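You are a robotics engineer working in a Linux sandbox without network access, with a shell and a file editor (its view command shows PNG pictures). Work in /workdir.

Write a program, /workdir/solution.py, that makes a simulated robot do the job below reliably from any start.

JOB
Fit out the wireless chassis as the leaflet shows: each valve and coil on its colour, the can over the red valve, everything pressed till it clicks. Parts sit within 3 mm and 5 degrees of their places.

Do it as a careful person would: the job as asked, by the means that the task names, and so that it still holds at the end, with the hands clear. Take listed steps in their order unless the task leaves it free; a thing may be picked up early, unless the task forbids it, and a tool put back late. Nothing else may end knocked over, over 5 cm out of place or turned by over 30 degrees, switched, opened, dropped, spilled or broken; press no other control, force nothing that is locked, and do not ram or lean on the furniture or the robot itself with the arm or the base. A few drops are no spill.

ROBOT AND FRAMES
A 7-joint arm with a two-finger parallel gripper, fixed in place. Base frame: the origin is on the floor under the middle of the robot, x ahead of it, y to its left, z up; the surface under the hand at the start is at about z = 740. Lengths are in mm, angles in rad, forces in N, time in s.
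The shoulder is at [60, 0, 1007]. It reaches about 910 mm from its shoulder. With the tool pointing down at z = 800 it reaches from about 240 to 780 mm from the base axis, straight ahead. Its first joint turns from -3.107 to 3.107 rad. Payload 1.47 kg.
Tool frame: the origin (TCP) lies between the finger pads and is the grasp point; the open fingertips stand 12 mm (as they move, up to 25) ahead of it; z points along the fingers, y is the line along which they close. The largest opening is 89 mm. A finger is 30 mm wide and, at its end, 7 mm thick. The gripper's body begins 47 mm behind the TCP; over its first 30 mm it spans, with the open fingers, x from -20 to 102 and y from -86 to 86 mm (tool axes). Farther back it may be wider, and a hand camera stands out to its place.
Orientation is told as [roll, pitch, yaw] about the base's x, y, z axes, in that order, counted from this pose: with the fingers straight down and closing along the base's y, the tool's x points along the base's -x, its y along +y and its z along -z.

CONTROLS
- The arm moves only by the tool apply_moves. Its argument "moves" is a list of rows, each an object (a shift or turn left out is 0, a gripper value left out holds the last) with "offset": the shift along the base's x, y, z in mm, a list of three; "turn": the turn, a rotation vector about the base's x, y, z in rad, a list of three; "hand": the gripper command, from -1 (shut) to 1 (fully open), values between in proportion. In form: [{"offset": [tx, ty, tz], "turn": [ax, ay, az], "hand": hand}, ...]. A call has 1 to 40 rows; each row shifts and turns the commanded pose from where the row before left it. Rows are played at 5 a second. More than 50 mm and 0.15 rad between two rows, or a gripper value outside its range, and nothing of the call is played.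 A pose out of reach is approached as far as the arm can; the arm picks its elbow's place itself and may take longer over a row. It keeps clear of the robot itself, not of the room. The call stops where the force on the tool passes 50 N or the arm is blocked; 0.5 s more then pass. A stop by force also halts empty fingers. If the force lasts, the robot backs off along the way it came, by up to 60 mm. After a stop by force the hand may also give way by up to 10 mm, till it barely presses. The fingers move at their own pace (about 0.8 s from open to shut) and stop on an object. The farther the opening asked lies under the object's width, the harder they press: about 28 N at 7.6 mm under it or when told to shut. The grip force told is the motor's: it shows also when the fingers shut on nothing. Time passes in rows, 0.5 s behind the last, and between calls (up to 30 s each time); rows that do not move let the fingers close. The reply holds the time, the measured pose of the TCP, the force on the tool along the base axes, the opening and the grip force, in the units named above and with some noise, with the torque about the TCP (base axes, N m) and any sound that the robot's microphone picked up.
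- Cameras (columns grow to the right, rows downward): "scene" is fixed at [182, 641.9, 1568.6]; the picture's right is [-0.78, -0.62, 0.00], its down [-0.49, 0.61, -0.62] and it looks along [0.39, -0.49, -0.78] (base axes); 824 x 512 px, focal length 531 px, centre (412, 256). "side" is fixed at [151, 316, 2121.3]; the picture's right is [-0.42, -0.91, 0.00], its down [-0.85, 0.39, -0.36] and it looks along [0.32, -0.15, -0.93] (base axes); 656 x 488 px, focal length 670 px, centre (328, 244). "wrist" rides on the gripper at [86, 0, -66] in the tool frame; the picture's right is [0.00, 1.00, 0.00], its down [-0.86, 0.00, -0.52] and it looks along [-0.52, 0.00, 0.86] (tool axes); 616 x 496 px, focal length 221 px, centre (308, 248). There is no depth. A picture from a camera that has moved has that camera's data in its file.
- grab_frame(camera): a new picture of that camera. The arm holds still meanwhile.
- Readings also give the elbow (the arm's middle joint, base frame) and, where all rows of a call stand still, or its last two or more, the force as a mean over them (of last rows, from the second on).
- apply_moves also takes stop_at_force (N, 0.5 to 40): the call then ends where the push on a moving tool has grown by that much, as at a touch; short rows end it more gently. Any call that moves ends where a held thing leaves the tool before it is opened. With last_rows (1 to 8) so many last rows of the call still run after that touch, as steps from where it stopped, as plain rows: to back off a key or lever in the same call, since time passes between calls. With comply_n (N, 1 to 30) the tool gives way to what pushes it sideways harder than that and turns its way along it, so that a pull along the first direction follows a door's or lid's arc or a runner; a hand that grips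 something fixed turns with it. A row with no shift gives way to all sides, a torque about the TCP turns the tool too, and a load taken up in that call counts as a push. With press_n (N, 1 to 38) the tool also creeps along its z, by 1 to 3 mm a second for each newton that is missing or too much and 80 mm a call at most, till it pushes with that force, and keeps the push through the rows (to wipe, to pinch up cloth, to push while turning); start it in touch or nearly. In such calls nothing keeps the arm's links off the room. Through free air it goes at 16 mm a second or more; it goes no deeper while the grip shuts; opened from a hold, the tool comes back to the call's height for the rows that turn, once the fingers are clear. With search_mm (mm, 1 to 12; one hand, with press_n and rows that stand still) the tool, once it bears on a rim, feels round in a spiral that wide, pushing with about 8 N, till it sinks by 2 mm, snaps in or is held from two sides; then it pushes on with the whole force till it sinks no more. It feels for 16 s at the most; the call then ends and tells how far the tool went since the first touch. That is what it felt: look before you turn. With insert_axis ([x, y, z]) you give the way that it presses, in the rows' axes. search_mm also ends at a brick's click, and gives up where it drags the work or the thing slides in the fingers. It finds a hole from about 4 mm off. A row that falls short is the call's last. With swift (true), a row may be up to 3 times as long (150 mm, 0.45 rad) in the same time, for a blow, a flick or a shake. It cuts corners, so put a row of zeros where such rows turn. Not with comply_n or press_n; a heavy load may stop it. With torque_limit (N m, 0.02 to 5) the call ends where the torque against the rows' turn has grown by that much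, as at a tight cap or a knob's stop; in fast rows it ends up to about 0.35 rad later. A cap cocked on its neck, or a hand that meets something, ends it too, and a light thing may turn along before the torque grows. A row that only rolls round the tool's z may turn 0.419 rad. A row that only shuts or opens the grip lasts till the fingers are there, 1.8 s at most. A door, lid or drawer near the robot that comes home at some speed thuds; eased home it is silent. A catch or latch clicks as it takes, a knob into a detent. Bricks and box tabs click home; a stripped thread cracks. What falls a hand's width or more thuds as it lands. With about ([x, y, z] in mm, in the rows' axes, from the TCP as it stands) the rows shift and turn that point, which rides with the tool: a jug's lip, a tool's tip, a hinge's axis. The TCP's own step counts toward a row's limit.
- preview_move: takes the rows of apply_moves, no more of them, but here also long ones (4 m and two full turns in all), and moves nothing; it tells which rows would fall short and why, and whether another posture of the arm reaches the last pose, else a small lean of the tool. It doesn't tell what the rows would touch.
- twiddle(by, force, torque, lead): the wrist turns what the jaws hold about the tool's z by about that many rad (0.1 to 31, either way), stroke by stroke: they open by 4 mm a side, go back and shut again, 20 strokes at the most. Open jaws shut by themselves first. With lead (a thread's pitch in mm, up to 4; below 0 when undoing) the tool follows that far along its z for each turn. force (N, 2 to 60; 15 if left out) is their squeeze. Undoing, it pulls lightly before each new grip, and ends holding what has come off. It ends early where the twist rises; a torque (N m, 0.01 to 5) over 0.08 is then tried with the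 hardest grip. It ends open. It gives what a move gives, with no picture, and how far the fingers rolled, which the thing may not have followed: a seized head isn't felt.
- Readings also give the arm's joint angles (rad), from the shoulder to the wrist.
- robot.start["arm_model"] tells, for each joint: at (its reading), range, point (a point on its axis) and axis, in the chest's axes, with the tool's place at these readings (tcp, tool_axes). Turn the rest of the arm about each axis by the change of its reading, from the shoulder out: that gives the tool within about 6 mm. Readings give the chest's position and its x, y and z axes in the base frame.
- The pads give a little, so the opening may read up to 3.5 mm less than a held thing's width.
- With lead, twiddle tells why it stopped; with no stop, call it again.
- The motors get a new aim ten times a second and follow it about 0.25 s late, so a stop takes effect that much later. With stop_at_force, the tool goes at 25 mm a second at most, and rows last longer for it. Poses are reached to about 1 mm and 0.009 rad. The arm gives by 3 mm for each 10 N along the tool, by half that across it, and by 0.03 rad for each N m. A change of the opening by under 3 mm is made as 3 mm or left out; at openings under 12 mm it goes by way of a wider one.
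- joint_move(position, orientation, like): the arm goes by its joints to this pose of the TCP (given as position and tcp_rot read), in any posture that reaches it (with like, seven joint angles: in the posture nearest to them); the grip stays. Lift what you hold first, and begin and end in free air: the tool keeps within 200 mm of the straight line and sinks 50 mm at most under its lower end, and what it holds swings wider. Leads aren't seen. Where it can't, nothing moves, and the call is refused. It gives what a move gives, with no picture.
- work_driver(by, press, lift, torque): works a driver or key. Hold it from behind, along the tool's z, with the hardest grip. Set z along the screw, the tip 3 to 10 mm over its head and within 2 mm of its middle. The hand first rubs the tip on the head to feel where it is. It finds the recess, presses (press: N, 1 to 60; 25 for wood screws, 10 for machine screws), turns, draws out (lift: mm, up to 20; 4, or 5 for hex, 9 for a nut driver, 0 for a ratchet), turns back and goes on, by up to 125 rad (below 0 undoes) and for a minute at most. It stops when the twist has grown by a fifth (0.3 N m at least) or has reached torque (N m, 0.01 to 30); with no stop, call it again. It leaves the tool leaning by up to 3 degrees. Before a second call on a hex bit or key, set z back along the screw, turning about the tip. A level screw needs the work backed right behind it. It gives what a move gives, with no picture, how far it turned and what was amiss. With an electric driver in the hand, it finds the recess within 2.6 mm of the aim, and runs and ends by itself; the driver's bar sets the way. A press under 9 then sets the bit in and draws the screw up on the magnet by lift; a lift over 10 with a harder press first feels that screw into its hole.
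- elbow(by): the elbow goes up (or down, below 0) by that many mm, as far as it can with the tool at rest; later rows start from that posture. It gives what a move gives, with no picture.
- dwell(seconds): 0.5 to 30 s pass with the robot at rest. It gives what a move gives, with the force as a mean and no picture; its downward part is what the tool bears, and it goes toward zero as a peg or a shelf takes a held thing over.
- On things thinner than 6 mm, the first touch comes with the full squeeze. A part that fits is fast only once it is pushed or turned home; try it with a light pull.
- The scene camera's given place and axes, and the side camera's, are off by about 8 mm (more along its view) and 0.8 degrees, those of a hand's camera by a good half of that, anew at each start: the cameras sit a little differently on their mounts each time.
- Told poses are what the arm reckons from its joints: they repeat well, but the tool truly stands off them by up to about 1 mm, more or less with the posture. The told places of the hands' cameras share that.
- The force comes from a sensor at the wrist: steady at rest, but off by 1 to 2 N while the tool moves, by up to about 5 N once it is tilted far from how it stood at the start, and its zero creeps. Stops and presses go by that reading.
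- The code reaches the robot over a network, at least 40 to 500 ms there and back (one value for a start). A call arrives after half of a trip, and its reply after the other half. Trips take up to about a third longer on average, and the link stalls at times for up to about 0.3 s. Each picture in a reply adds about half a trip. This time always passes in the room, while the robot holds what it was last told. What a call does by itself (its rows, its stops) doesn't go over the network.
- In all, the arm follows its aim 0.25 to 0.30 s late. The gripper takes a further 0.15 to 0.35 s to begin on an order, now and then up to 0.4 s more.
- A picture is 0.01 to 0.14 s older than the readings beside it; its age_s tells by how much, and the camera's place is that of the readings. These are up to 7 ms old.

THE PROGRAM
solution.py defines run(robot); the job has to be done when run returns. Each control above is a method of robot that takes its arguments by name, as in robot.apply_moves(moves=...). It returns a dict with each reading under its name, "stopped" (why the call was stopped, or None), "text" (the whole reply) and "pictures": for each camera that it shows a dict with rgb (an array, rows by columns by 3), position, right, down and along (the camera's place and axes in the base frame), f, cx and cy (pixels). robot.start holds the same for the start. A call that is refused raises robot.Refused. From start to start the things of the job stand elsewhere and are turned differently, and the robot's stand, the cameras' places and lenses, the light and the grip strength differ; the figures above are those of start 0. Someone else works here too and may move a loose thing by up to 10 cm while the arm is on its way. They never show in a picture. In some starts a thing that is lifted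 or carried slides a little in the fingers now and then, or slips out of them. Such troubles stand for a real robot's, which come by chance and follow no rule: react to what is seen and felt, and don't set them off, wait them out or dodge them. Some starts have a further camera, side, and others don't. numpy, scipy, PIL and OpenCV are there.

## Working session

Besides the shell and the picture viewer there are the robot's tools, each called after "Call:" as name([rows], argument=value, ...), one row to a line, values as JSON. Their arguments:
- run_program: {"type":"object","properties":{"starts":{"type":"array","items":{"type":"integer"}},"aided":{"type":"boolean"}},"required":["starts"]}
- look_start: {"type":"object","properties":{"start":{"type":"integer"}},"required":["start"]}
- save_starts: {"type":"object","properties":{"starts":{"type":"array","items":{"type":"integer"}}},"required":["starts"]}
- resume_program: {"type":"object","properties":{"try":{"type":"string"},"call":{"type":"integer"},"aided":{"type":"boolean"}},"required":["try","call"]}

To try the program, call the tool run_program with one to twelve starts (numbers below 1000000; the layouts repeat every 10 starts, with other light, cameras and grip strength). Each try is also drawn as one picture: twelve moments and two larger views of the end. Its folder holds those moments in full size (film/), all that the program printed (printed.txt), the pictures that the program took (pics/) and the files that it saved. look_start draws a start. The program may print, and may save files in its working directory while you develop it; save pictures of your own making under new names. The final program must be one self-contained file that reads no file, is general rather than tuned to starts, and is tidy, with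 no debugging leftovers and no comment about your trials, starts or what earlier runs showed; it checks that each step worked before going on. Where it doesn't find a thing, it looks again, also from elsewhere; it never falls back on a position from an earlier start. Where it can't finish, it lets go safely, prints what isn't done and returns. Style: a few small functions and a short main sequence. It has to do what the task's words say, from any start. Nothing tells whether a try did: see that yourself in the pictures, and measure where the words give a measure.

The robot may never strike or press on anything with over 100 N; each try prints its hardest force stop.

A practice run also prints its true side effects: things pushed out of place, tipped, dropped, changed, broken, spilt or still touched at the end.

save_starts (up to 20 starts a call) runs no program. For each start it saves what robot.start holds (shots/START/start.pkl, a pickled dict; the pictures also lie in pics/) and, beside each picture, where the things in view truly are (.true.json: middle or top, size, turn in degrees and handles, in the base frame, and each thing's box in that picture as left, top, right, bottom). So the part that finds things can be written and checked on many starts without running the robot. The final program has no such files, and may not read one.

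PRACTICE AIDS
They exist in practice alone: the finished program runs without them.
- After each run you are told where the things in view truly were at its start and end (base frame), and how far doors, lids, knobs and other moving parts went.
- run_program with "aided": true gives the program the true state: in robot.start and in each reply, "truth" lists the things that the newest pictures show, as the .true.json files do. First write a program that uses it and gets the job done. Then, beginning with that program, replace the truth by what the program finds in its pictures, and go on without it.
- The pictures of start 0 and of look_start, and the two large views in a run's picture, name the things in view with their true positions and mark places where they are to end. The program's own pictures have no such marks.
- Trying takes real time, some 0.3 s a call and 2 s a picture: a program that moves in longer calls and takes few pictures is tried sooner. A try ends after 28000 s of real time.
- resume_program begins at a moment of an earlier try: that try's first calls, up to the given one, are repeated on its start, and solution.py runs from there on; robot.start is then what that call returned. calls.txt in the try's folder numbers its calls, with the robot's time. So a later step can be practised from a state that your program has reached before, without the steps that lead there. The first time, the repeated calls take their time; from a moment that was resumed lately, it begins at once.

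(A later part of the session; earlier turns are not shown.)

```bash
cd /workdir/dev; export OMP_NUM_THREADS=1 OPENBLAS_NUM_THREADS=1; (python3 t6.py 10 11 12 13 14 > /tmp/a.txt 2>&1 & python3 t6.py 15 16 17 18 19 > /tmp/b.txt 2>&1; wait); cat /tmp/a.txt /tmp/b.txt
```

```text
10: large kn seat 0 s9.4 sp18 1s | small kn seat 0 s9.4 sp18 1s | other sm seat 0 s9.4 sp18 1s | orange c stand 58 s10.0 sp18 1s | green co stand 58 s8.7 sp18 2s | grey val stand 65 s8.3 sp18 1s | gold val stand 65 s8.5 sp18 1s | red valv seat 0 s11.3 sp18 1s | slim valve FAIL [ 601. -246.  759.]| large va stand 72 s10.0 sp18 1s | can stand 65 s11.3 sp18 1s |
11: large kn seat 0 s9.4 sp18 1s | small kn stand -20 s8.4 sp18 1s | other sm seat 0 s9.4 sp18 1s | orange c stand -35 s9.9 sp18 2s | green co stand 58 s10.2 sp18 2s | grey valve FAIL [ 736. -172.  756.]| gold val stand -35 s10.6 sp18 1s | red valve FAIL [ 720. -246.  756.]| slim valve FAIL [ 637. -400.  755.]| large va stand 72 s10.2 sp18 1s | can stand 65 s11.3 sp18 1s |
12: large kn seat 0 s9.4 sp18 1s | small kn seat 0 s9.4 sp18 1s | other sm stand 20 s8.4 sp18 1s | orange coil FAIL [794. 431. 755.]| green co stand -35 s10.7 sp18 2s | grey val stand 65 s8.6 sp18 1s | gold val stand 65 s10.2 sp18 1s | red valv stand 65 s10.6 sp18 1s | slim valve FAIL [ 706. -383.  754.]| large va stand 65 s9.9 sp18 1s | can stand 72 s10.1 sp18 1s |
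13: large kn seat 0 s9.4 sp18 1s | small kn seat 0 s9.4 sp18 1s | other sm seat 0 s9.4 sp18 1s | orange coil FAIL [517. 445. 756.]| green coil FAIL [727. -45. 756.]| grey val stand -35 s9.4 sp18 1s | gold val stand 65 s10.2 sp18 1s | red valv stand -35 s10.8 sp18 1s | slim val stand -35 s10.6 sp18 1s | large va stand 65 s8.9 sp18 1s | can FAIL [801. 332. 762.]|
14: large kn seat 0 s9.4 sp18 1s | small kn seat 0 s9.4 sp18 1s | other sm seat 0 s9.4 sp18 1s | orange coil FAIL [736. 330. 756.]| green co stand 58 s9.1 sp9 2s | grey valve FAIL [ 693. -156.  756.]| gold val stand -45 s9.8 sp18 1s | red valv stand -35 s10.4 sp18 1s | slim valve FAIL [725. -42. 754.]| large va stand 72 s10.2 sp18 1s | can stand 65 s11.6 sp18 1s |
15: large kn stand 35 s7.9 sp18 1s | small kn seat 0 s9.4 sp18 1s | other sm seat 0 s9.4 sp18 1s | orange c stand -35 s10.9 sp18 2s | green coil FAIL [656.  98. 756.]| grey val stand -35 s10.8 sp18 1s | gold valve FAIL [ 749. -237.  757.]| red valv stand 65 s10.3 sp18 1s | slim valve FAIL [ 455. -189.  755.]| large va stand 72 s10.2 sp18 1s | can stand 65 s11.3 sp18 1s |
16: large kn seat 0 s9.4 sp18 1s | small kn stand -20 s8.4 sp18 1s | other sm seat 0 s9.4 sp18 1s | orange c stand 58 s10.2 sp18 1s | green coil FAIL [419. 272. 756.]| grey valve FAIL [ 652. -399.  756.]| gold val stand -35 s10.6 sp18 1s | red valv stand 65 s9.2 sp18 1s | slim val stand 65 s9.9 sp18 1s | large va stand 72 s8.8 sp18 1s | can FAIL [615. 572. 762.]|
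17: large kn seat 0 s9.4 sp18 1s | small kn seat 0 s9.4 sp18 1s | other sm seat 0 s9.4 sp18 1s | orange coil FAIL [785. 386. 755.]| green coil FAIL [627. 421. 756.]| grey val stand 65 s10.2 sp18 1s | gold valve FAIL [ 709. -403.  756.]| red valv stand -35 s10.7 sp18 1s | slim val stand 65 s8.3 sp18 1s | large va stand 72 s10.2 sp18 1s | can stand 65 s11.3 sp18 1s |
18: large kn seat 0 s9.4 sp18 1s | small kn seat 0 s9.4 sp18 1s | other sm stand -20 s8.4 sp18 1s | orange c stand 65 s8.3 sp18 1s | green co stand 65 s8.7 sp18 1s | grey valve FAIL [ 700. -259.  757.]| gold valve FAIL [ 755. -123.  756.]| red valv stand 65 s10.6 sp18 1s | slim val stand -35 s10.4 sp18 1s | large va stand 72 s9.1 sp18 1s | can FAIL [695. 317. 763.]|
19: large kn seat 0 s9.4 sp18 1s | small kn seat 0 s9.4 sp18 1s | other sm stand 20 s8.4 sp18 1s | orange coil FAIL [610. 446. 757.]| green coil FAIL [565. 314. 757.]| grey val stand -35 s10.8 sp18 1s | gold valve FAIL [ 740. -243.  757.]| red valve FAIL [ 731. -316.  757.]| slim val stand 65 s9.8 sp18 1s | large va stand 58 s9.4 sp18 1s | can stand 65 s11.3 sp18 1s |
```

```bash
cd /workdir && ls -la . src dev && wc -l src/*.py && cat src/a_head.py src/a2_paint.py src/a3_dbg.py src/b_shapes.py src/c_models.py
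```

```text
.:
total 48
drwxr-xr-x 10 agent agent 4096 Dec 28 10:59 .
drwxr-xr-x 22 root  root  4096 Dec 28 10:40 ..
drwxr-xr-x  2 agent agent 4096 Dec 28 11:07 data
drwxr-xr-x  2 agent agent 4096 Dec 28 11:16 dev
drwxr-xr-x  2 agent agent 4096 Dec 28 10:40 pics
drwxr-xr-x  6 agent agent 4096 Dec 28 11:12 runs
drwxr-xr-x 22 agent agent 4096 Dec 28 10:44 shots
-rw-r--r--  1 agent agent 4960 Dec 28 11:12 solution.py
drwxr-xr-x  2 agent agent 4096 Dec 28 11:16 src
drwxr-xr-x  3 agent agent 4096 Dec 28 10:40 start0
drwxr-xr-x  2 agent agent 4096 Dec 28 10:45 v

dev:
total 124
drwxr-xr-x  2 agent agent  4096 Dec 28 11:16 .
drwxr-xr-x 10 agent agent  4096 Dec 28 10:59 ..
-rw-r--r--  1 agent agent  1340 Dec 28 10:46 base0.py
-rw-r--r--  1 agent agent   542 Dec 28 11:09 build.py
-rw-r--r--  1 agent agent  2196 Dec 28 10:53 cal0.py
lrwxrwxrwx  1 agent agent     7 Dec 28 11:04 data -> ../data
-rw-r--r--  1 agent agent  3115 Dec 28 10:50 kin0.py
-rw-r--r--  1 agent agent   614 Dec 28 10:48 mont.py
-rw-r--r--  1 agent agent  3926 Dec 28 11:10 paints.json
-rw-r--r--  1 agent agent   642 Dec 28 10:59 rect.py
-rw-r--r--  1 agent agent 53789 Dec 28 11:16 sol.py
-rw-r--r--  1 agent agent  1621 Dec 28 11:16 t1.py
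-rw-r--r--  1 agent agent  2819 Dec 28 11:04 t2.py
-rw-r--r--  1 agent agent  2574 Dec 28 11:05 t3.py
-rw-r--r--  1 agent agent  2928 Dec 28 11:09 t4.py
-rw-r--r--  1 agent agent  2140 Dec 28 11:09 t5.py
-rw-r--r--  1 agent agent  1248 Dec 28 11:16 t6.py
-rw-r--r--  1 agent agent   533 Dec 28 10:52 util.py
lrwxrwxrwx  1 agent agent     4 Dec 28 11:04 v -> ../v
-rw-r--r--  1 agent agent   200 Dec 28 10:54 x7.npy

src:
total 84
drwxr-xr-x  2 agent agent  4096 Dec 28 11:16 .
drwxr-xr-x 10 agent agent  4096 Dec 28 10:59 ..
-rw-r--r--  1 agent agent  1427 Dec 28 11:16 a2_paint.py
-rw-r--r--  1 agent agent  1434 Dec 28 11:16 a3_dbg.py
-rw-r--r--  1 agent agent  1190 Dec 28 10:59 a_head.py
-rw-r--r--  1 agent agent  4324 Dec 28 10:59 b_shapes.py
-rw-r--r--  1 agent agent  3984 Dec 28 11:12 c_models.py
-rw-r--r--  1 agent agent 12286 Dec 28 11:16 d_vision.py
-rw-r--r--  1 agent agent  2928 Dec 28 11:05 e_find.py
-rw-r--r--  1 agent agent  4437 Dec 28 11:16 f_arm.py
-rw-r--r--  1 agent agent  5763 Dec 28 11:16 g_cell.py
-rw-r--r--  1 agent agent  5992 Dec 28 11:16 h_look.py
-rw-r--r--  1 agent agent  8493 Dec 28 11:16 i_plan.py
   37 src/a2_paint.py
   11 src/a3_dbg.py
   45 src/a_head.py
   99 src/b_shapes.py
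   78 src/c_models.py
  252 src/d_vision.py
   67 src/e_find.py
   92 src/f_arm.py
  116 src/g_cell.py
  129 src/h_look.py
  171 src/i_plan.py
 1097 total
"""Fits out the wireless chassis in the leaflet's order: knobs, coils, valves, can.

The hand camera is calibrated on the chassis, and all things are found by matching
shape models to its pictures. A part that lies, or is too far out, is first stood up
on a clear spot; then it is taken from above, measured in the hand and pressed home.
Lengths are in mm, angles in rad, forces in N.
"""
import copy
import itertools

import cv2
import numpy as np
from scipy.optimize import least_squares
from scipy.spatial.transform import Rotation

PI = np.pi
TABLE_Z = 740.0
X, Y, Z = np.eye(3)
TOOL_DOWN = np.diag([-1.0, 1.0, -1.0])


def turn(vector):
    return Rotation.from_rotvec(vector).as_matrix()


def about(axis, angles):
    return turn(np.multiply.outer(angles, axis))


def unit(v):
    return v / np.linalg.norm(v, axis=-1, keepdims=True).clip(1e-9)


def grid(*values):
    return np.stack(np.meshgrid(*values, indexing="ij"), -1).reshape(-1, len(values))


def rotate(R, v):
    return (R @ np.asarray(v, float)[..., None])[..., 0]


def frame_along(axis):
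    side = unit(np.cross(axis, X if abs(axis[0]) < 0.8 else Y))
    return np.column_stack([side, np.cross(axis, side), axis])


# ---------------------------------------------------------------- colours

# Mean, spread and correlations of (log brightness, redness, blueness), with the bench's green as white.
PAINTS = {
@@PAINTS@@
}
PAINT = {name: k for k, name in enumerate(PAINTS)}
HIDDEN = len(PAINTS)


def hue(rgb):
    total = rgb.sum(-1) + 0.15
    return np.stack([np.log(total / 3), (rgb[..., 0] - rgb[..., 1]) / total,
                     (rgb[..., 2] - rgb[..., 1]) / total], -1)


def likelihoods(bench):
    """Log likelihood of every paint for every colour code, given the bench's colour."""
    hues = hue(grid(*[np.arange(2, 256, 4.0)] * 3) / bench)
    table = np.zeros((HIDDEN + 1, len(hues)), np.float32)
    for k, (mean, spread, (a, b, c)) in enumerate(PAINTS.values()):
        root = np.linalg.cholesky(np.outer(spread, spread) * [[1, a, b], [a, 1, c], [b, c, 1]])
        far = (np.linalg.solve(root, (hues - mean).T) ** 2).sum(0)
        table[k] = np.maximum(-np.log(root.diagonal()).sum() - 4 * np.log1p(far / 5), 1.0)
    return table


def colour_code(rgb):
    return (rgb.clip(0, 255).astype(np.int32) >> 2) @ np.array([4096, 64, 1], np.int32)


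def bench_colour(views):
    rgb = np.concatenate([cv2.blur(view.rgb, (5, 5))[:260:4, ::4].reshape(-1, 3) for view in views]) + 1.0
    green = (2 * rgb[:, 1] - rgb[:, 0] - rgb[:, 2]) / rgb.sum(1)
    return np.median(rgb[np.abs(green - np.percentile(green, 70)) < 0.04], 0)

import time as _time  #dbg
_T0 = _time.time()  #dbg
KNOWN_KEYS = {"stopped", "text", "time_s", "position", "tcp_rot", "wrist_force", "moment", "grip_width", "finger_force", "joint angles", "elbow", "chest position", "chest axes", "truth", "pictures", "arm_model", "joints allow a turn about the tool's z of"}  #dbg
def note(*a): print("%4.0f" % (_time.time() - _T0), *a, flush=True)  #dbg
_ALIAS = {'large control knob':'large knob','small control knob':'small knob','orange tuning coil':'orange coil','green tuning coil':'green coil','grey radio valve':'grey valve','gold radio valve':'gold valve','red radio valve':'red valve','slim glass valve':'slim valve','large glass valve':'large valve','screening can':'can'}  #dbg
def true_of(cell, name, p):  #dbg
    ts = [t for t in cell.truth or [] if _ALIAS.get(t["name"]) == name.replace("other ", "")]  #dbg
    return min(ts, key=lambda t: np.linalg.norm(p - t["centre"])) if ts else None  #dbg
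def report(cell, tag, part):  #dbg
    t = true_of(cell, part.name, part.p)  #dbg
    note(" ", tag, part.name, part.p.round(1), "tilt %.0f az %.0f" % (np.degrees(np.arccos(part.R[2, 2].clip(-1, 1))), np.degrees(np.arctan2(part.R[1, 2], part.R[0, 2]))), "q %.1f px %d edges %d" % (getattr(part, "total", 0) / max(getattr(part, "pixels", 0), 1), getattr(part, "pixels", 0), getattr(part, "agreed", 0)), "| err %s tilt %s" % ((part.p - t["centre"]).round(1), t["tilt"]) if t else "")  #dbg

# ---------------------------------------------------------------- shapes

class Lathe:
    """A body of revolution about z; each (z, radius, paint) ends one band of its outline."""

    def __init__(self, outline, at=(0, 0, 0)):
        self.at = np.array(at, float)
        self.bands = [(a[0], a[1], b[0], b[1], PAINT[b[2]]) for a, b in zip(outline, outline[1:])]
        z, r = np.array([o[:2] for o in outline], float).T
        self.middle = self.at + Z * (z.min() + z.max()) / 2
        self.half = np.array([r.max(), r.max(), np.ptp(z) / 2])

    def hit(self, eye, rays):
        """Yields the rays' depth (inf where they miss) and the paint, for each band."""
        o = eye - self.at
        aa, ab, dz = (rays[..., :2] ** 2).sum(-1), rays[..., :2] @ o[:2], rays[..., 2]
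        bb = o[:2] @ o[:2]
        for z0, r0, z1, r1, paint in self.bands:
            if z0 == z1:
                t = (z0 - o[2]) / dz
                rr = aa * t * t + 2 * ab * t + bb
                yield np.where((rr - r0 * r0) * (rr - r1 * r1) <= 0, t, np.inf), paint
                continue
            slope = (r1 - r0) / (z1 - z0)
            r = r0 + slope * (o[2] - z0)
            a, b = aa - (slope * dz) ** 2, ab - r * slope * dz
            root = np.sqrt(b * b - a * (bb - r * r))
            for t in ((-b - root) / a, (-b + root) / a):
                z = o[2] + t * dz
                yield np.where((z - z0) * (z - z1) <= 0, t, np.inf), paint

    def skin(self, step):
        """Yields points on the surface as (point, normal, area, paint)."""
        for z0, r0, z1, r1, paint in self.bands:
            length = np.hypot(z1 - z0, r1 - r0)
            rings = max(1, round(length / step))
            for k in range(rings):
                z, r = np.array([z0, r0]) + (k + 0.5) / rings * np.array([z1 - z0, r1 - r0])
                n = max(3, round(2 * PI * r / step))
                for out in about(Z, (np.arange(n) + k / 2) * 2 * PI / n) @ X:
                    normal = (out * (z1 - z0) + Z * (r0 - r1)) / length
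                    yield self.at + r * out + z * Z, normal, 2 * PI * r * length / rings / n, paint


class Block:
    """A box between two corners."""

    def __init__(self, low, high, paint):
        self.middle, self.half = np.add(low, high) / 2, np.abs(np.subtract(high, low)) / 2
        self.paint = PAINT[paint]

    def hit(self, eye, rays):
        a, b = (self.middle - self.half - eye) / rays, (self.middle + self.half - eye) / rays
        near, far = np.minimum(a, b).max(-1), np.maximum(a, b).min(-1)
        yield np.where(near <= far, near, np.inf), self.paint

    def skin(self, step):
        for axis, sign in itertools.product(range(3), (-1, 1)):
            counts = np.maximum(1, np.round(2 * self.half / step)).astype(int)
            spans = [(np.arange(n) + 0.5) * 2 / n - 1 for n in counts]
            spans[axis] = [sign]
            points = grid(*spans)
            area = 4 * self.half.prod() / self.half[axis] / len(points)
            for point in points:
                yield self.middle + point * self.half, sign * np.eye(3)[axis], area, self.paint


class Thing:
    """Solids in a frame with origin p and axes R. A part's origin is its middle, z runs to its top."""

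    def __init__(self, name, solids, step=9.0):
        self.name, self.solids = name, solids
        self.p, self.R = None, np.eye(3)
        self.skin = [np.array(c) for c in zip(*(s for solid in solids for s in solid.skin(step)))]

    def at(self, p, R):
        placed = copy.copy(self)
        placed.p, placed.R = np.array(p, float), R
        return placed

    def world(self, points):
        return np.asarray(points, float) @ self.R.T + self.p

    def local(self, points):
        return (points - self.p) @ self.R

    def distance(self, points):
        """Signed distance from the solids' bounding boxes and cylinders."""
        points, nearest = self.local(points), np.inf
        for solid in self.solids:
            d = np.abs(points - solid.middle)
            if isinstance(solid, Lathe):
                d = np.stack([np.hypot(d[..., 0], d[..., 1]), d[..., 2]], -1) - solid.half[1:]
            else:
                d = d - solid.half
            nearest = np.minimum(nearest, np.linalg.norm(d.clip(0), axis=-1) + d.max(-1).clip(None, 0))
        return nearest


class Part(Thing):
    """A loose part; waist is the stretch (from, to, diameter) that the fingers may hold."""

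    def __init__(self, name, outline, waist, paint):
        self.length = max(o[0] for o in outline)
        self.radius = max(o[1] for o in outline)
        self.waist, self.paint = waist, PAINT[paint]
        body = Lathe(outline, -Z * self.length / 2)
        super().__init__(name, [body], min(9.0, self.length / 3))
        self.outline = np.array([o[:2] for o in outline], float) - [self.length / 2, 0]


def knob(name, r, paint):
    return Part(name, [(0, 0), (0, 3.5, "black"), (0, r, paint), (19, r, paint), (20, r - 0.8, paint),
                       (20, 0, paint)], (0, 20, 2 * r), paint)


def coil(length, paint):
    return Part(paint + " coil", [(0, 0), (0, 5.7, "black"), (0, 14.6, "brown"), (7, 14.8, "brown"), (7.5, 15.4, paint),
                                  (length - 5, 15.4, paint), (length - 4.5, 14.8, paint), (length, 14.4, "brown"),
                                  (length, 11, "brown"), (length, 0, paint)], (0, length, 30), paint)


def metal_valve(paint):
    return Part(paint + " valve", [(0, 0), (0, 13, "black"), (16.5, 13, "black"), (22, 15.2, paint), (49, 15.2, paint),
                                   (58, 11.3, paint), (66, 10.7, paint), (69.5, 4.2, paint), (78, 4.2, "brass"),
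                                   (78, 0, "brass")], (22, 49, 30), paint)


def glass_valve(name, base, bulb, waist):
    return Part(name, [(0, 0), (0, 13, base), (17, 13, base)] + [(z, r, "glass") for z, r in bulb],
                waist, "glass")


PARTS = [
    knob("large knob", 18.3, "cream"), knob("small knob", 13.4, "brown"), knob("other small knob", 13.4, "brown"),
    coil(40, "orange"), coil(50, "green"),
    metal_valve("grey"), metal_valve("gold"), metal_valve("red"),
    glass_valve("slim valve", "blue", [(21, 14.1), (72, 14.1), (80, 10.3), (84, 0)], (22, 70, 28)),
    glass_valve("large valve", "cream", [(30, 15.6), (48, 20.3), (58, 20.3), (70, 15), (82, 13.8), (88, 9), (90, 0)],
                (46, 60, 41)),
    Part("can", [(60, 0), (0, 21, "inside"), (0, 22, "tin"), (68, 22, "tin"), (74, 18, "tin"), (74, 10, "tin"),
                 (74, 0, "inside")], (0, 68, 44), "tin"),
]
DECK = 45.0
SEATS = {
    "large knob": (0, -64), "small knob": (-101, -64), "other small knob": (101, -64),
    "orange coil": (20.1, 62.9), "green coil": (-118.9, 66.9),
    "grey valve": (-46.5, -1.5), "gold valve": (-50.4, 63), "red valve": (-119, 4.5),
    "slim valve": (108.7, -7.6), "large valve": (30.1, -3.5),
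}
SEAT_PAINTS = {"grey valve": "slate", "gold valve": "gold", "red valve": "red", "slim valve": "blue",
               "large valve": "cream", "orange coil": "orange", "green coil": "green"}


def fitting(name):
    """The shaft, peg or socket on the chassis that takes this part."""
    paint = SEAT_PAINTS.get(name)
    if "knob" in name:
        outline = [(0, 7), (1.7, 7, "brass"), (1.7, 2.8, "brass"), (14, 2.8, "tin"), (14, 0, "tin")]
    elif "coil" in name:
        outline = [(0, 19.1), (0.8, 19.1, paint), (0.8, 5.4, paint), (18.4, 5.4, "brass"), (18.4, 0, "brass")]
    else:
        outline = [(0, 23.4), (0.8, 23.4, paint), (0.8, 18.3, paint), (10.5, 18.3, "brown"), (10.5, 13.9, "brown"),
                   (1.2, 13.9, "brown"), (1.2, 0, paint)]
    return Lathe(outline, (*SEATS[name], DECK))


CHASSIS = Thing("chassis", [Block((-155, -95, 0), (155, 95, DECK), "steel"),
                            Block((72, 50, DECK), (140, 76, 104), "black"),
                            Block((84, 36, DECK + 12), (128, 90, 92), "gold")]
                + [fitting(name) for name in SEATS], 20.0)
RACK = Thing("rack", [Block((-90, -62, 0), (90, 62, 10), "wood")], 16.0)
LEAFLET = Thing("leaflet", [Block((-210, -96 + 12 * k, 33 * k), (210, 96, 33 * k + 33), "paper")
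                            for k in range(8)], 40.0)
SPEAKER = Thing("loudspeaker", [Block((-120, -65, 0), (120, 65, 240), "teak")], 30.0)
```

```bash
cd /workdir && cat src/d_vision.py src/e_find.py
```

```text
# ---------------------------------------------------------------- vision

def hand_solids(opening):
    """Fingers, links and body of the gripper, in the tool frame."""
    tip, w = finger_tip(opening), opening / 2
    solids = [Block((-24, -90, -120), (24, 90, -44), "black")]
    for s in (-1, 1):
        solids += [Block((-16, s * w, tip - 40), (16, s * (w + 9), tip + 1), "black"),
                   Block((-17, s * (w - 1), -50), (17, s * (w + 44), tip - 34), "black")]
    return solids


def finger_tip(opening):
    """How far the fingertips stand ahead of the TCP."""
    return np.sqrt(55 ** 2 - (opening / 2 - 9) ** 2) - 30


class Camera:
    """The hand camera: its told place in the tool frame, its true offset from that, its colours."""

    def __init__(self, picture, p, R):
        self.p, self.R = R.T @ (picture["position"] - p), R.T @ told_axes(picture)
        self.error = np.zeros(6)
        self.likelihood = self.bench = None


def told_axes(picture):
    return Rotation.from_matrix(np.column_stack([picture[k] for k in ("right", "down", "along")])).as_matrix()


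class View:
    """One picture of the hand camera, and what the known things should look like in it."""

    def __init__(self, picture, camera, opening):
        self.camera, self.f, self.centre = camera, picture["f"], np.array([picture["cx"], picture["cy"]]) - 0.5
        self.told = np.array(picture["position"], float), told_axes(picture)
        self.rgb = cv2.GaussianBlur(picture["rgb"].astype(np.float32), (0, 0), 0.7)
        self.code = colour_code(self.rgb)
        self.size = np.array(self.code.shape[::-1])
        self.hand = Thing("hand", hand_solids(opening), 500.0)
        self.hand.R = self.told[1] @ camera.R.T
        self.hand.p = self.told[0] - self.hand.R @ camera.p

    def pose(self, error=None):
        error = self.camera.error if error is None else error
        return self.told[0] + self.told[1] @ error[:3], self.told[1] @ turn(error[3:])

    def project(self, points, error=None):
        eye, axes = self.pose(error)
        local = (points - eye) @ axes
        depth = local[..., 2].clip(5)
        return local[..., :2] / depth[..., None] * self.f + self.centre, depth

    def rays(self, pixels):
        flat = (pixels - self.centre) / self.f
        return flat @ self.pose()[1].T[:2] + self.pose()[1][:, 2]

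    def clear(self):
        """Starts the expected picture with the bare bench and the hand."""
        eye = self.pose()[0]
        self.ray = self.rays(grid(*map(np.arange, self.size)).reshape(*self.size, 2).swapaxes(0, 1)).astype(np.float32)
        self.depth = (TABLE_Z - eye[2]) / self.ray[..., 2].clip(None, -1e-3)
        ground = eye[:2] + self.depth[..., None] * self.ray[..., :2]
        on_bench = ((ground > self.camera.bench[0]) & (ground < self.camera.bench[1])).all(-1)
        self.paint = np.where(on_bench, PAINT["bench"], HIDDEN).astype(np.int8)
        self.owned = np.zeros(self.paint.shape, bool)
        self.draw(self.hand)
        self.paint[self.owned] = HIDDEN
        return self

    def draw(self, thing):
        """Adds a thing to the expected picture; owned then marks its pixels."""
        self.owned = np.zeros(self.paint.shape, bool)
        eye = thing.local(self.pose()[0])
        for solid in thing.solids:
            corners = self.project(thing.world(solid.middle + grid(*[(-1, 1)] * 3) * solid.half))[0]
            (u0, v0), (u1, v1) = np.array([corners.min(0) - 1, corners.max(0) + 2]).clip(0, self.size).astype(int)
            box = np.s_[v0:v1, u0:u1]
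            with np.errstate(all="ignore"):
                for depth, paint in solid.hit(eye, self.ray[box] @ thing.R):
                    nearer = (depth > 0) & (depth < self.depth[box])
                    self.depth[box][nearer], self.paint[box][nearer] = depth[nearer], paint
                    self.owned[box] |= nearer
        return self

    def expect(self, things):
        self.clear()
        for thing in things:
            self.draw(thing)
        return self

    def showing(self, thing):
        other = copy.copy(self)
        other.depth, other.paint = self.depth.copy(), self.paint.copy()
        return other.draw(thing)

    def gain(self, paint, v, u):
        """How much better these paints explain these pixels than the expected picture does."""
        table, code, expected = self.camera.likelihood, self.code[v, u], self.paint[v, u]
        return (table[paint, code] - table[expected, code]) * (expected != HIDDEN)


def bench_bounds(views):
    """The corners of the bench's top, as far as the pictures show it."""
    xs, ys = np.arange(0, 1300, 10.0), np.arange(-1000, 1000, 10.0)
    green = np.zeros(len(xs) * len(ys), bool)
    for view in views:
        u, v = view.project(grid(xs, ys, [TABLE_Z]))[0].round().astype(int).T
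        inside = (u >= 0) & (u < view.size[0]) & (v >= 0) & (v < view.size[1] / 2 + 30)
        green[inside] |= view.camera.likelihood[:, view.code[v[inside], u[inside]]].argmax(0) == PAINT["bench"]
    green = cv2.morphologyEx(green.reshape(len(xs), -1).astype(np.uint8), cv2.MORPH_OPEN, np.ones((7, 7)))
    xs, ys = xs[green.sum(1) > 20], ys[green.sum(0) > 20]
    return np.array([[xs.min() + 10, ys.min() + 10], [xs.max() - 10, ys.max() - 10]])


def evidence(views, skin, p, R):
    """The gain, weighted by area, for each of many poses of a surface."""
    points, normals, areas, paints = skin
    points, normals = p[:, None] + points @ R.swapaxes(1, 2), normals @ R.swapaxes(1, 2)
    total = np.zeros(len(p))
    for view in views:
        pixel, depth = view.project(points)
        inside = ((pixel > 0) & (pixel < view.size - 1)).all(-1)
        if inside.any():
            u, v = np.moveaxis(np.where(inside[..., None], pixel + 0.5, 0).astype(int), -1, 0)
            facing = np.einsum("ijk,ijk->ij", normals, view.pose()[0] - points).clip(0) / (depth + 1)
            seen = inside & (depth < view.depth[v, u] + 8)
            total += (areas * facing.clip(0, 1) * seen * view.gain(paints, v, u)).sum(1)
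    return total


def likely_places(views, places, paint, radius, count):
    """Those of the places where a level patch of this paint explains the pictures best."""
    points = np.vstack([np.zeros(3), about(Z, np.arange(6) * PI / 3) @ X * radius])
    patch = points, np.tile(Z, (7, 1)), np.ones(7), np.full(7, paint)
    score = evidence(views, patch, places, np.eye(3)[None])
    return places[np.argsort(-score)[:count]]


def climb(views, thing, shift, swing, rounds=7):
    """Improves a pose by random steps that shrink; returns the thing and its evidence."""
    rng = np.random.default_rng(0)
    for k in range(rounds):
        steps = rng.normal(size=(60, 6)) * np.r_[shift, swing] * 0.75 ** k * rng.random((60, 1))
        steps[0] = 0
        p, R = thing.p + steps[:, :3], turn(steps[:, 3:]) @ thing.R
        score = evidence(views, thing.skin, p, R)
        thing = thing.at(p[score.argmax()], R[score.argmax()])
    return thing, score.max()


def edges(view, thing, reach):
    """Pairs the thing's expected edges with the picture's: model points, normals, found pixels."""
    shown = view.showing(thing)
    tag = shown.paint + 32 * shown.owned.astype(np.int8)
    pairs = []
    for step in ((0, 1), (1, 0)):
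        first = np.argwhere((tag != np.roll(tag, np.negative(step), (0, 1)))[8:-8, 8:-8]) + 8
        pairs.append(np.stack([first, first + step], 1))
    pairs = np.concatenate(pairs)
    a, b = tuple(pairs[:, 0].T), tuple(pairs[:, 1].T)
    swap = np.where(shown.owned[a] & shown.owned[b], shown.depth[a] > shown.depth[b], shown.owned[b])
    pairs[swap] = pairs[swap, ::-1]
    a, b = tuple(pairs[:, 0].T), tuple(pairs[:, 1].T)
    keep = (shown.owned[a] & (shown.paint[b] != HIDDEN) & (shown.paint[a] != shown.paint[b])
            & (shown.depth[a] < shown.depth[b] + 6))
    pairs = pairs[keep][::1 + keep.sum() // 900]
    if not len(pairs):
        return np.zeros((0, 3)), np.zeros((0, 2)), np.zeros((0, 2))
    a, b = tuple(pairs[:, 0].T), tuple(pairs[:, 1].T)
    pixel = pairs.mean(1)[:, ::-1]

    around = grid(*[np.arange(-3, 4)] * 2)
    around = around[np.hypot(*around.T) < 3.3]
    near = [tag[tuple(np.moveaxis(pairs[:, k, None] + around, -1, 0))] for k in (0, 1)]
    normal = unit(sum((n == tag[b][:, None]) * 1.0 - (n == tag[a][:, None]) for n in near) @ around)[:, ::-1]
    wide = [tag[tuple(np.round(pixel + s * normal).astype(int).T[::-1])] == tag[side] for s, side in ((-1.8, a), (1.8, b))]

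    offsets = np.arange(-reach - 2, reach + 2.1, 0.5)
    line = (pixel[:, None] + offsets[:, None] * normal[:, None]).astype(np.float32)
    rgb = cv2.remap(view.rgb, line[..., 0], line[..., 1], cv2.INTER_LINEAR, borderMode=cv2.BORDER_REPLICATE)
    code, table = colour_code(rgb), view.camera.likelihood
    inner = 1 / (1 + np.exp(table[shown.paint[b][:, None], code] - table[shown.paint[a][:, None], code]))
    slope = np.linalg.norm(rgb[:, 2:] - rgb[:, :-2], axis=-1)
    before, here, after = slope[:, 2:-4], slope[:, 3:-3], slope[:, 4:-2]
    agree = inner[:, :-8] * (1 - inner[:, 8:])
    score = (here >= before) * (here > after) * np.sqrt(here) * agree / (1 + (offsets[4:-4] / reach) ** 2)
    best = np.arange(len(score)), score.argmax(1)
    bend = (2 * here - before - after)[best].clip(1e-6)
    offset = offsets[4:-4][best[1]] + 0.25 * (after - before)[best] / bend
    good = wide[0] & wide[1] & (score[best] > 0.25)
    points = view.pose()[0] + view.rays(pixel) * shown.depth[a][:, None]
    return thing.local(points[good]), normal[good], (pixel + offset[:, None] * normal)[good]


def fit(views, thing, spread, reaches=(5, 3, 2), frame=np.eye(3), camera_spread=None):
    """Moves the thing, and optionally the camera, till expected and seen edges agree.

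    spread holds how far the thing may plausibly be off, as shifts and turns along the frame's axes.
    """
    camera, start = views[0].camera, thing
    scale = np.r_[spread, np.zeros(6) if camera_spread is None else camera_spread]
    free, x, error = scale > 0, np.zeros(12), camera.error.copy()

    def state(values):
        x[free] = values * scale[free]
        return start.at(start.p + frame @ x[:3], turn(frame @ x[3:6]) @ start.R), error + x[6:]

    def misfit(values, found):
        moved, shifted = state(values)
        return np.concatenate([((view.project(moved.world(points), shifted)[0] - pixel) * normal).sum(1)
                               for view, (points, normal, pixel) in zip(views, found)])

    values = np.zeros(free.sum())
    for reach in reaches:
        found = [edges(view, thing, reach) for view in views]
        for _ in range(4):
            r = misfit(values, found)
            J = np.column_stack([(misfit(values + 1e-3 * e, found) - r) / 1e-3 for e in np.eye(len(values))])
            weight = 0.25 / (1 + (r / (0.25 * reach)) ** 2)
            values = values - np.linalg.solve(J.T @ (J * weight[:, None]) + np.eye(len(values)),
                                              J.T @ (r * weight) + values)
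        thing, camera.error = state(values)
        if camera_spread is not None:
            for view in views:
                view.clear()
    thing.agreed = int((np.abs(misfit(values, found)) < 0.8).sum())
    return thing


def quality(views, thing):
    """The summed gain and the number of the pixels that the thing covers."""
    total = count = 0
    for view in views:
        shown = view.showing(thing)
        v, u = np.nonzero(shown.owned & (view.paint != HIDDEN))
        total, count = total + view.gain(shown.paint[v, u], v, u).sum(), count + len(v)
    return total, count


def find_fixture(views, thing, area, yaws):
    """Finds a big thing that stands on the bench within this area."""
    (x0, y0), (x1, y1) = area
    block = thing.solids[0]
    places = grid(np.arange(x0, x1, 20.0), np.arange(y0, y1, 20.0), [TABLE_Z + 2 * block.half[2]])
    places = likely_places(views, places, block.paint, 0.8 * block.half[1], 40) * [1, 1, 0] + Z * TABLE_Z
    p, R = np.repeat(places, len(yaws), 0), np.tile(about(Z, yaws), (len(places), 1, 1))
    best = np.argsort(-evidence(views, thing.skin, p, R))[:6]
    tries = [climb(views, thing.at(p[k], R[k]), (15, 15, 0), (0, 0, 0.12), 10) for k in best]
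    return max(tries, key=lambda t: t[1])[0]


def floor_at(points, fixtures):
    """Height of what a part would rest on at these places."""
    height = np.full(len(points), TABLE_Z)
    for thing in fixtures:
        block = thing.solids[0]
        over = (np.abs(thing.local(points) - block.middle)[:, :2] < block.half[:2]).all(1)
        if thing.name in ("chassis", "rack"):
            height[over] = thing.p[2] + 2 * block.half[2] + 4
    return height


def guesses(views, part, places, fixtures):
    """The best few poses of a part, standing or lying, at any of these places."""
    places = np.column_stack([places, np.zeros(len(places))])
    places[:, 2] = floor_at(places, fixtures) + part.radius
    places = likely_places(views, places, part.paint, 0.6 * part.radius, 70)
    lying = about(Z, np.arange(20) * PI / 10) @ about(Y, PI / 2)
    attitudes = np.concatenate([[np.eye(3), about(X, PI)], lying])
    p, R = np.repeat(places, len(attitudes), 0), np.tile(attitudes, (len(places), 1, 1))
    p[:, 2] += np.abs(R[:, 2, 2]) * (part.length / 2 - part.radius)
    score = evidence(views, part.skin, p, R)
    found = []
    for _ in range(4):
        k = score.argmax()
        found.append(climb(views, part.at(p[k], R[k]), (6, 6, 4), (0.15, 0.15, 0.15)))
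        score[(np.linalg.norm(p - p[k], axis=1) < 25) & (R[:, :, 2] @ R[k, :, 2] > 0.6)] = -np.inf
    return sorted(found, key=lambda f: -f[1])


def flipped(part):
    return part.at(part.p, part.R @ about(X, PI))


def settle(views, part):
    """Fits a roughly placed part to the pictures' edges and notes how well it explains them."""
    part = fit(views, part, (4, 4, 4, 0.1, 0.1, 0.1), (5, 3, 2))
    part.total, part.pixels = quality(views, part)
    return part


def find_part(views, part, places, fixtures):
    """The pose that explains the pictures best."""
    rough = guesses(views, part, places, fixtures)
    tries = [guess for guess, score in rough[:2] if score >= 0.7 * rough[0][1]] or [rough[0][0]]
    tries = [settle(views, guess) for guess in tries]
    best = max(tries, key=lambda t: t.total)
    return max(best, settle(views, flipped(best)), key=lambda t: t.total)


def find_all(views, parts, places, fixtures):
    """Places the parts one by one, the most evident first, so that no two claim the same pixels."""
    found, rough = {}, {part.name: guesses(views, part, places, fixtures)[0] for part in parts}
    while rough:
        guess, score = rough.pop(max(rough, key=lambda name: rough[name][1]))
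        if evidence(views, guess.skin, guess.p[None], guess.R[None])[0] < score - 0.1 * abs(score):
            rough[guess.name] = guesses(views, guess, places, fixtures)[0]
            continue
        found[guess.name] = find_part(views, guess, around(guess.p, 20), fixtures)
        for view in views:
            view.draw(found[guess.name])
    return found


def around(p, reach, step=6.0):
    return grid(*[np.arange(-reach, reach + 1, step)] * 2) + p[:2]
```

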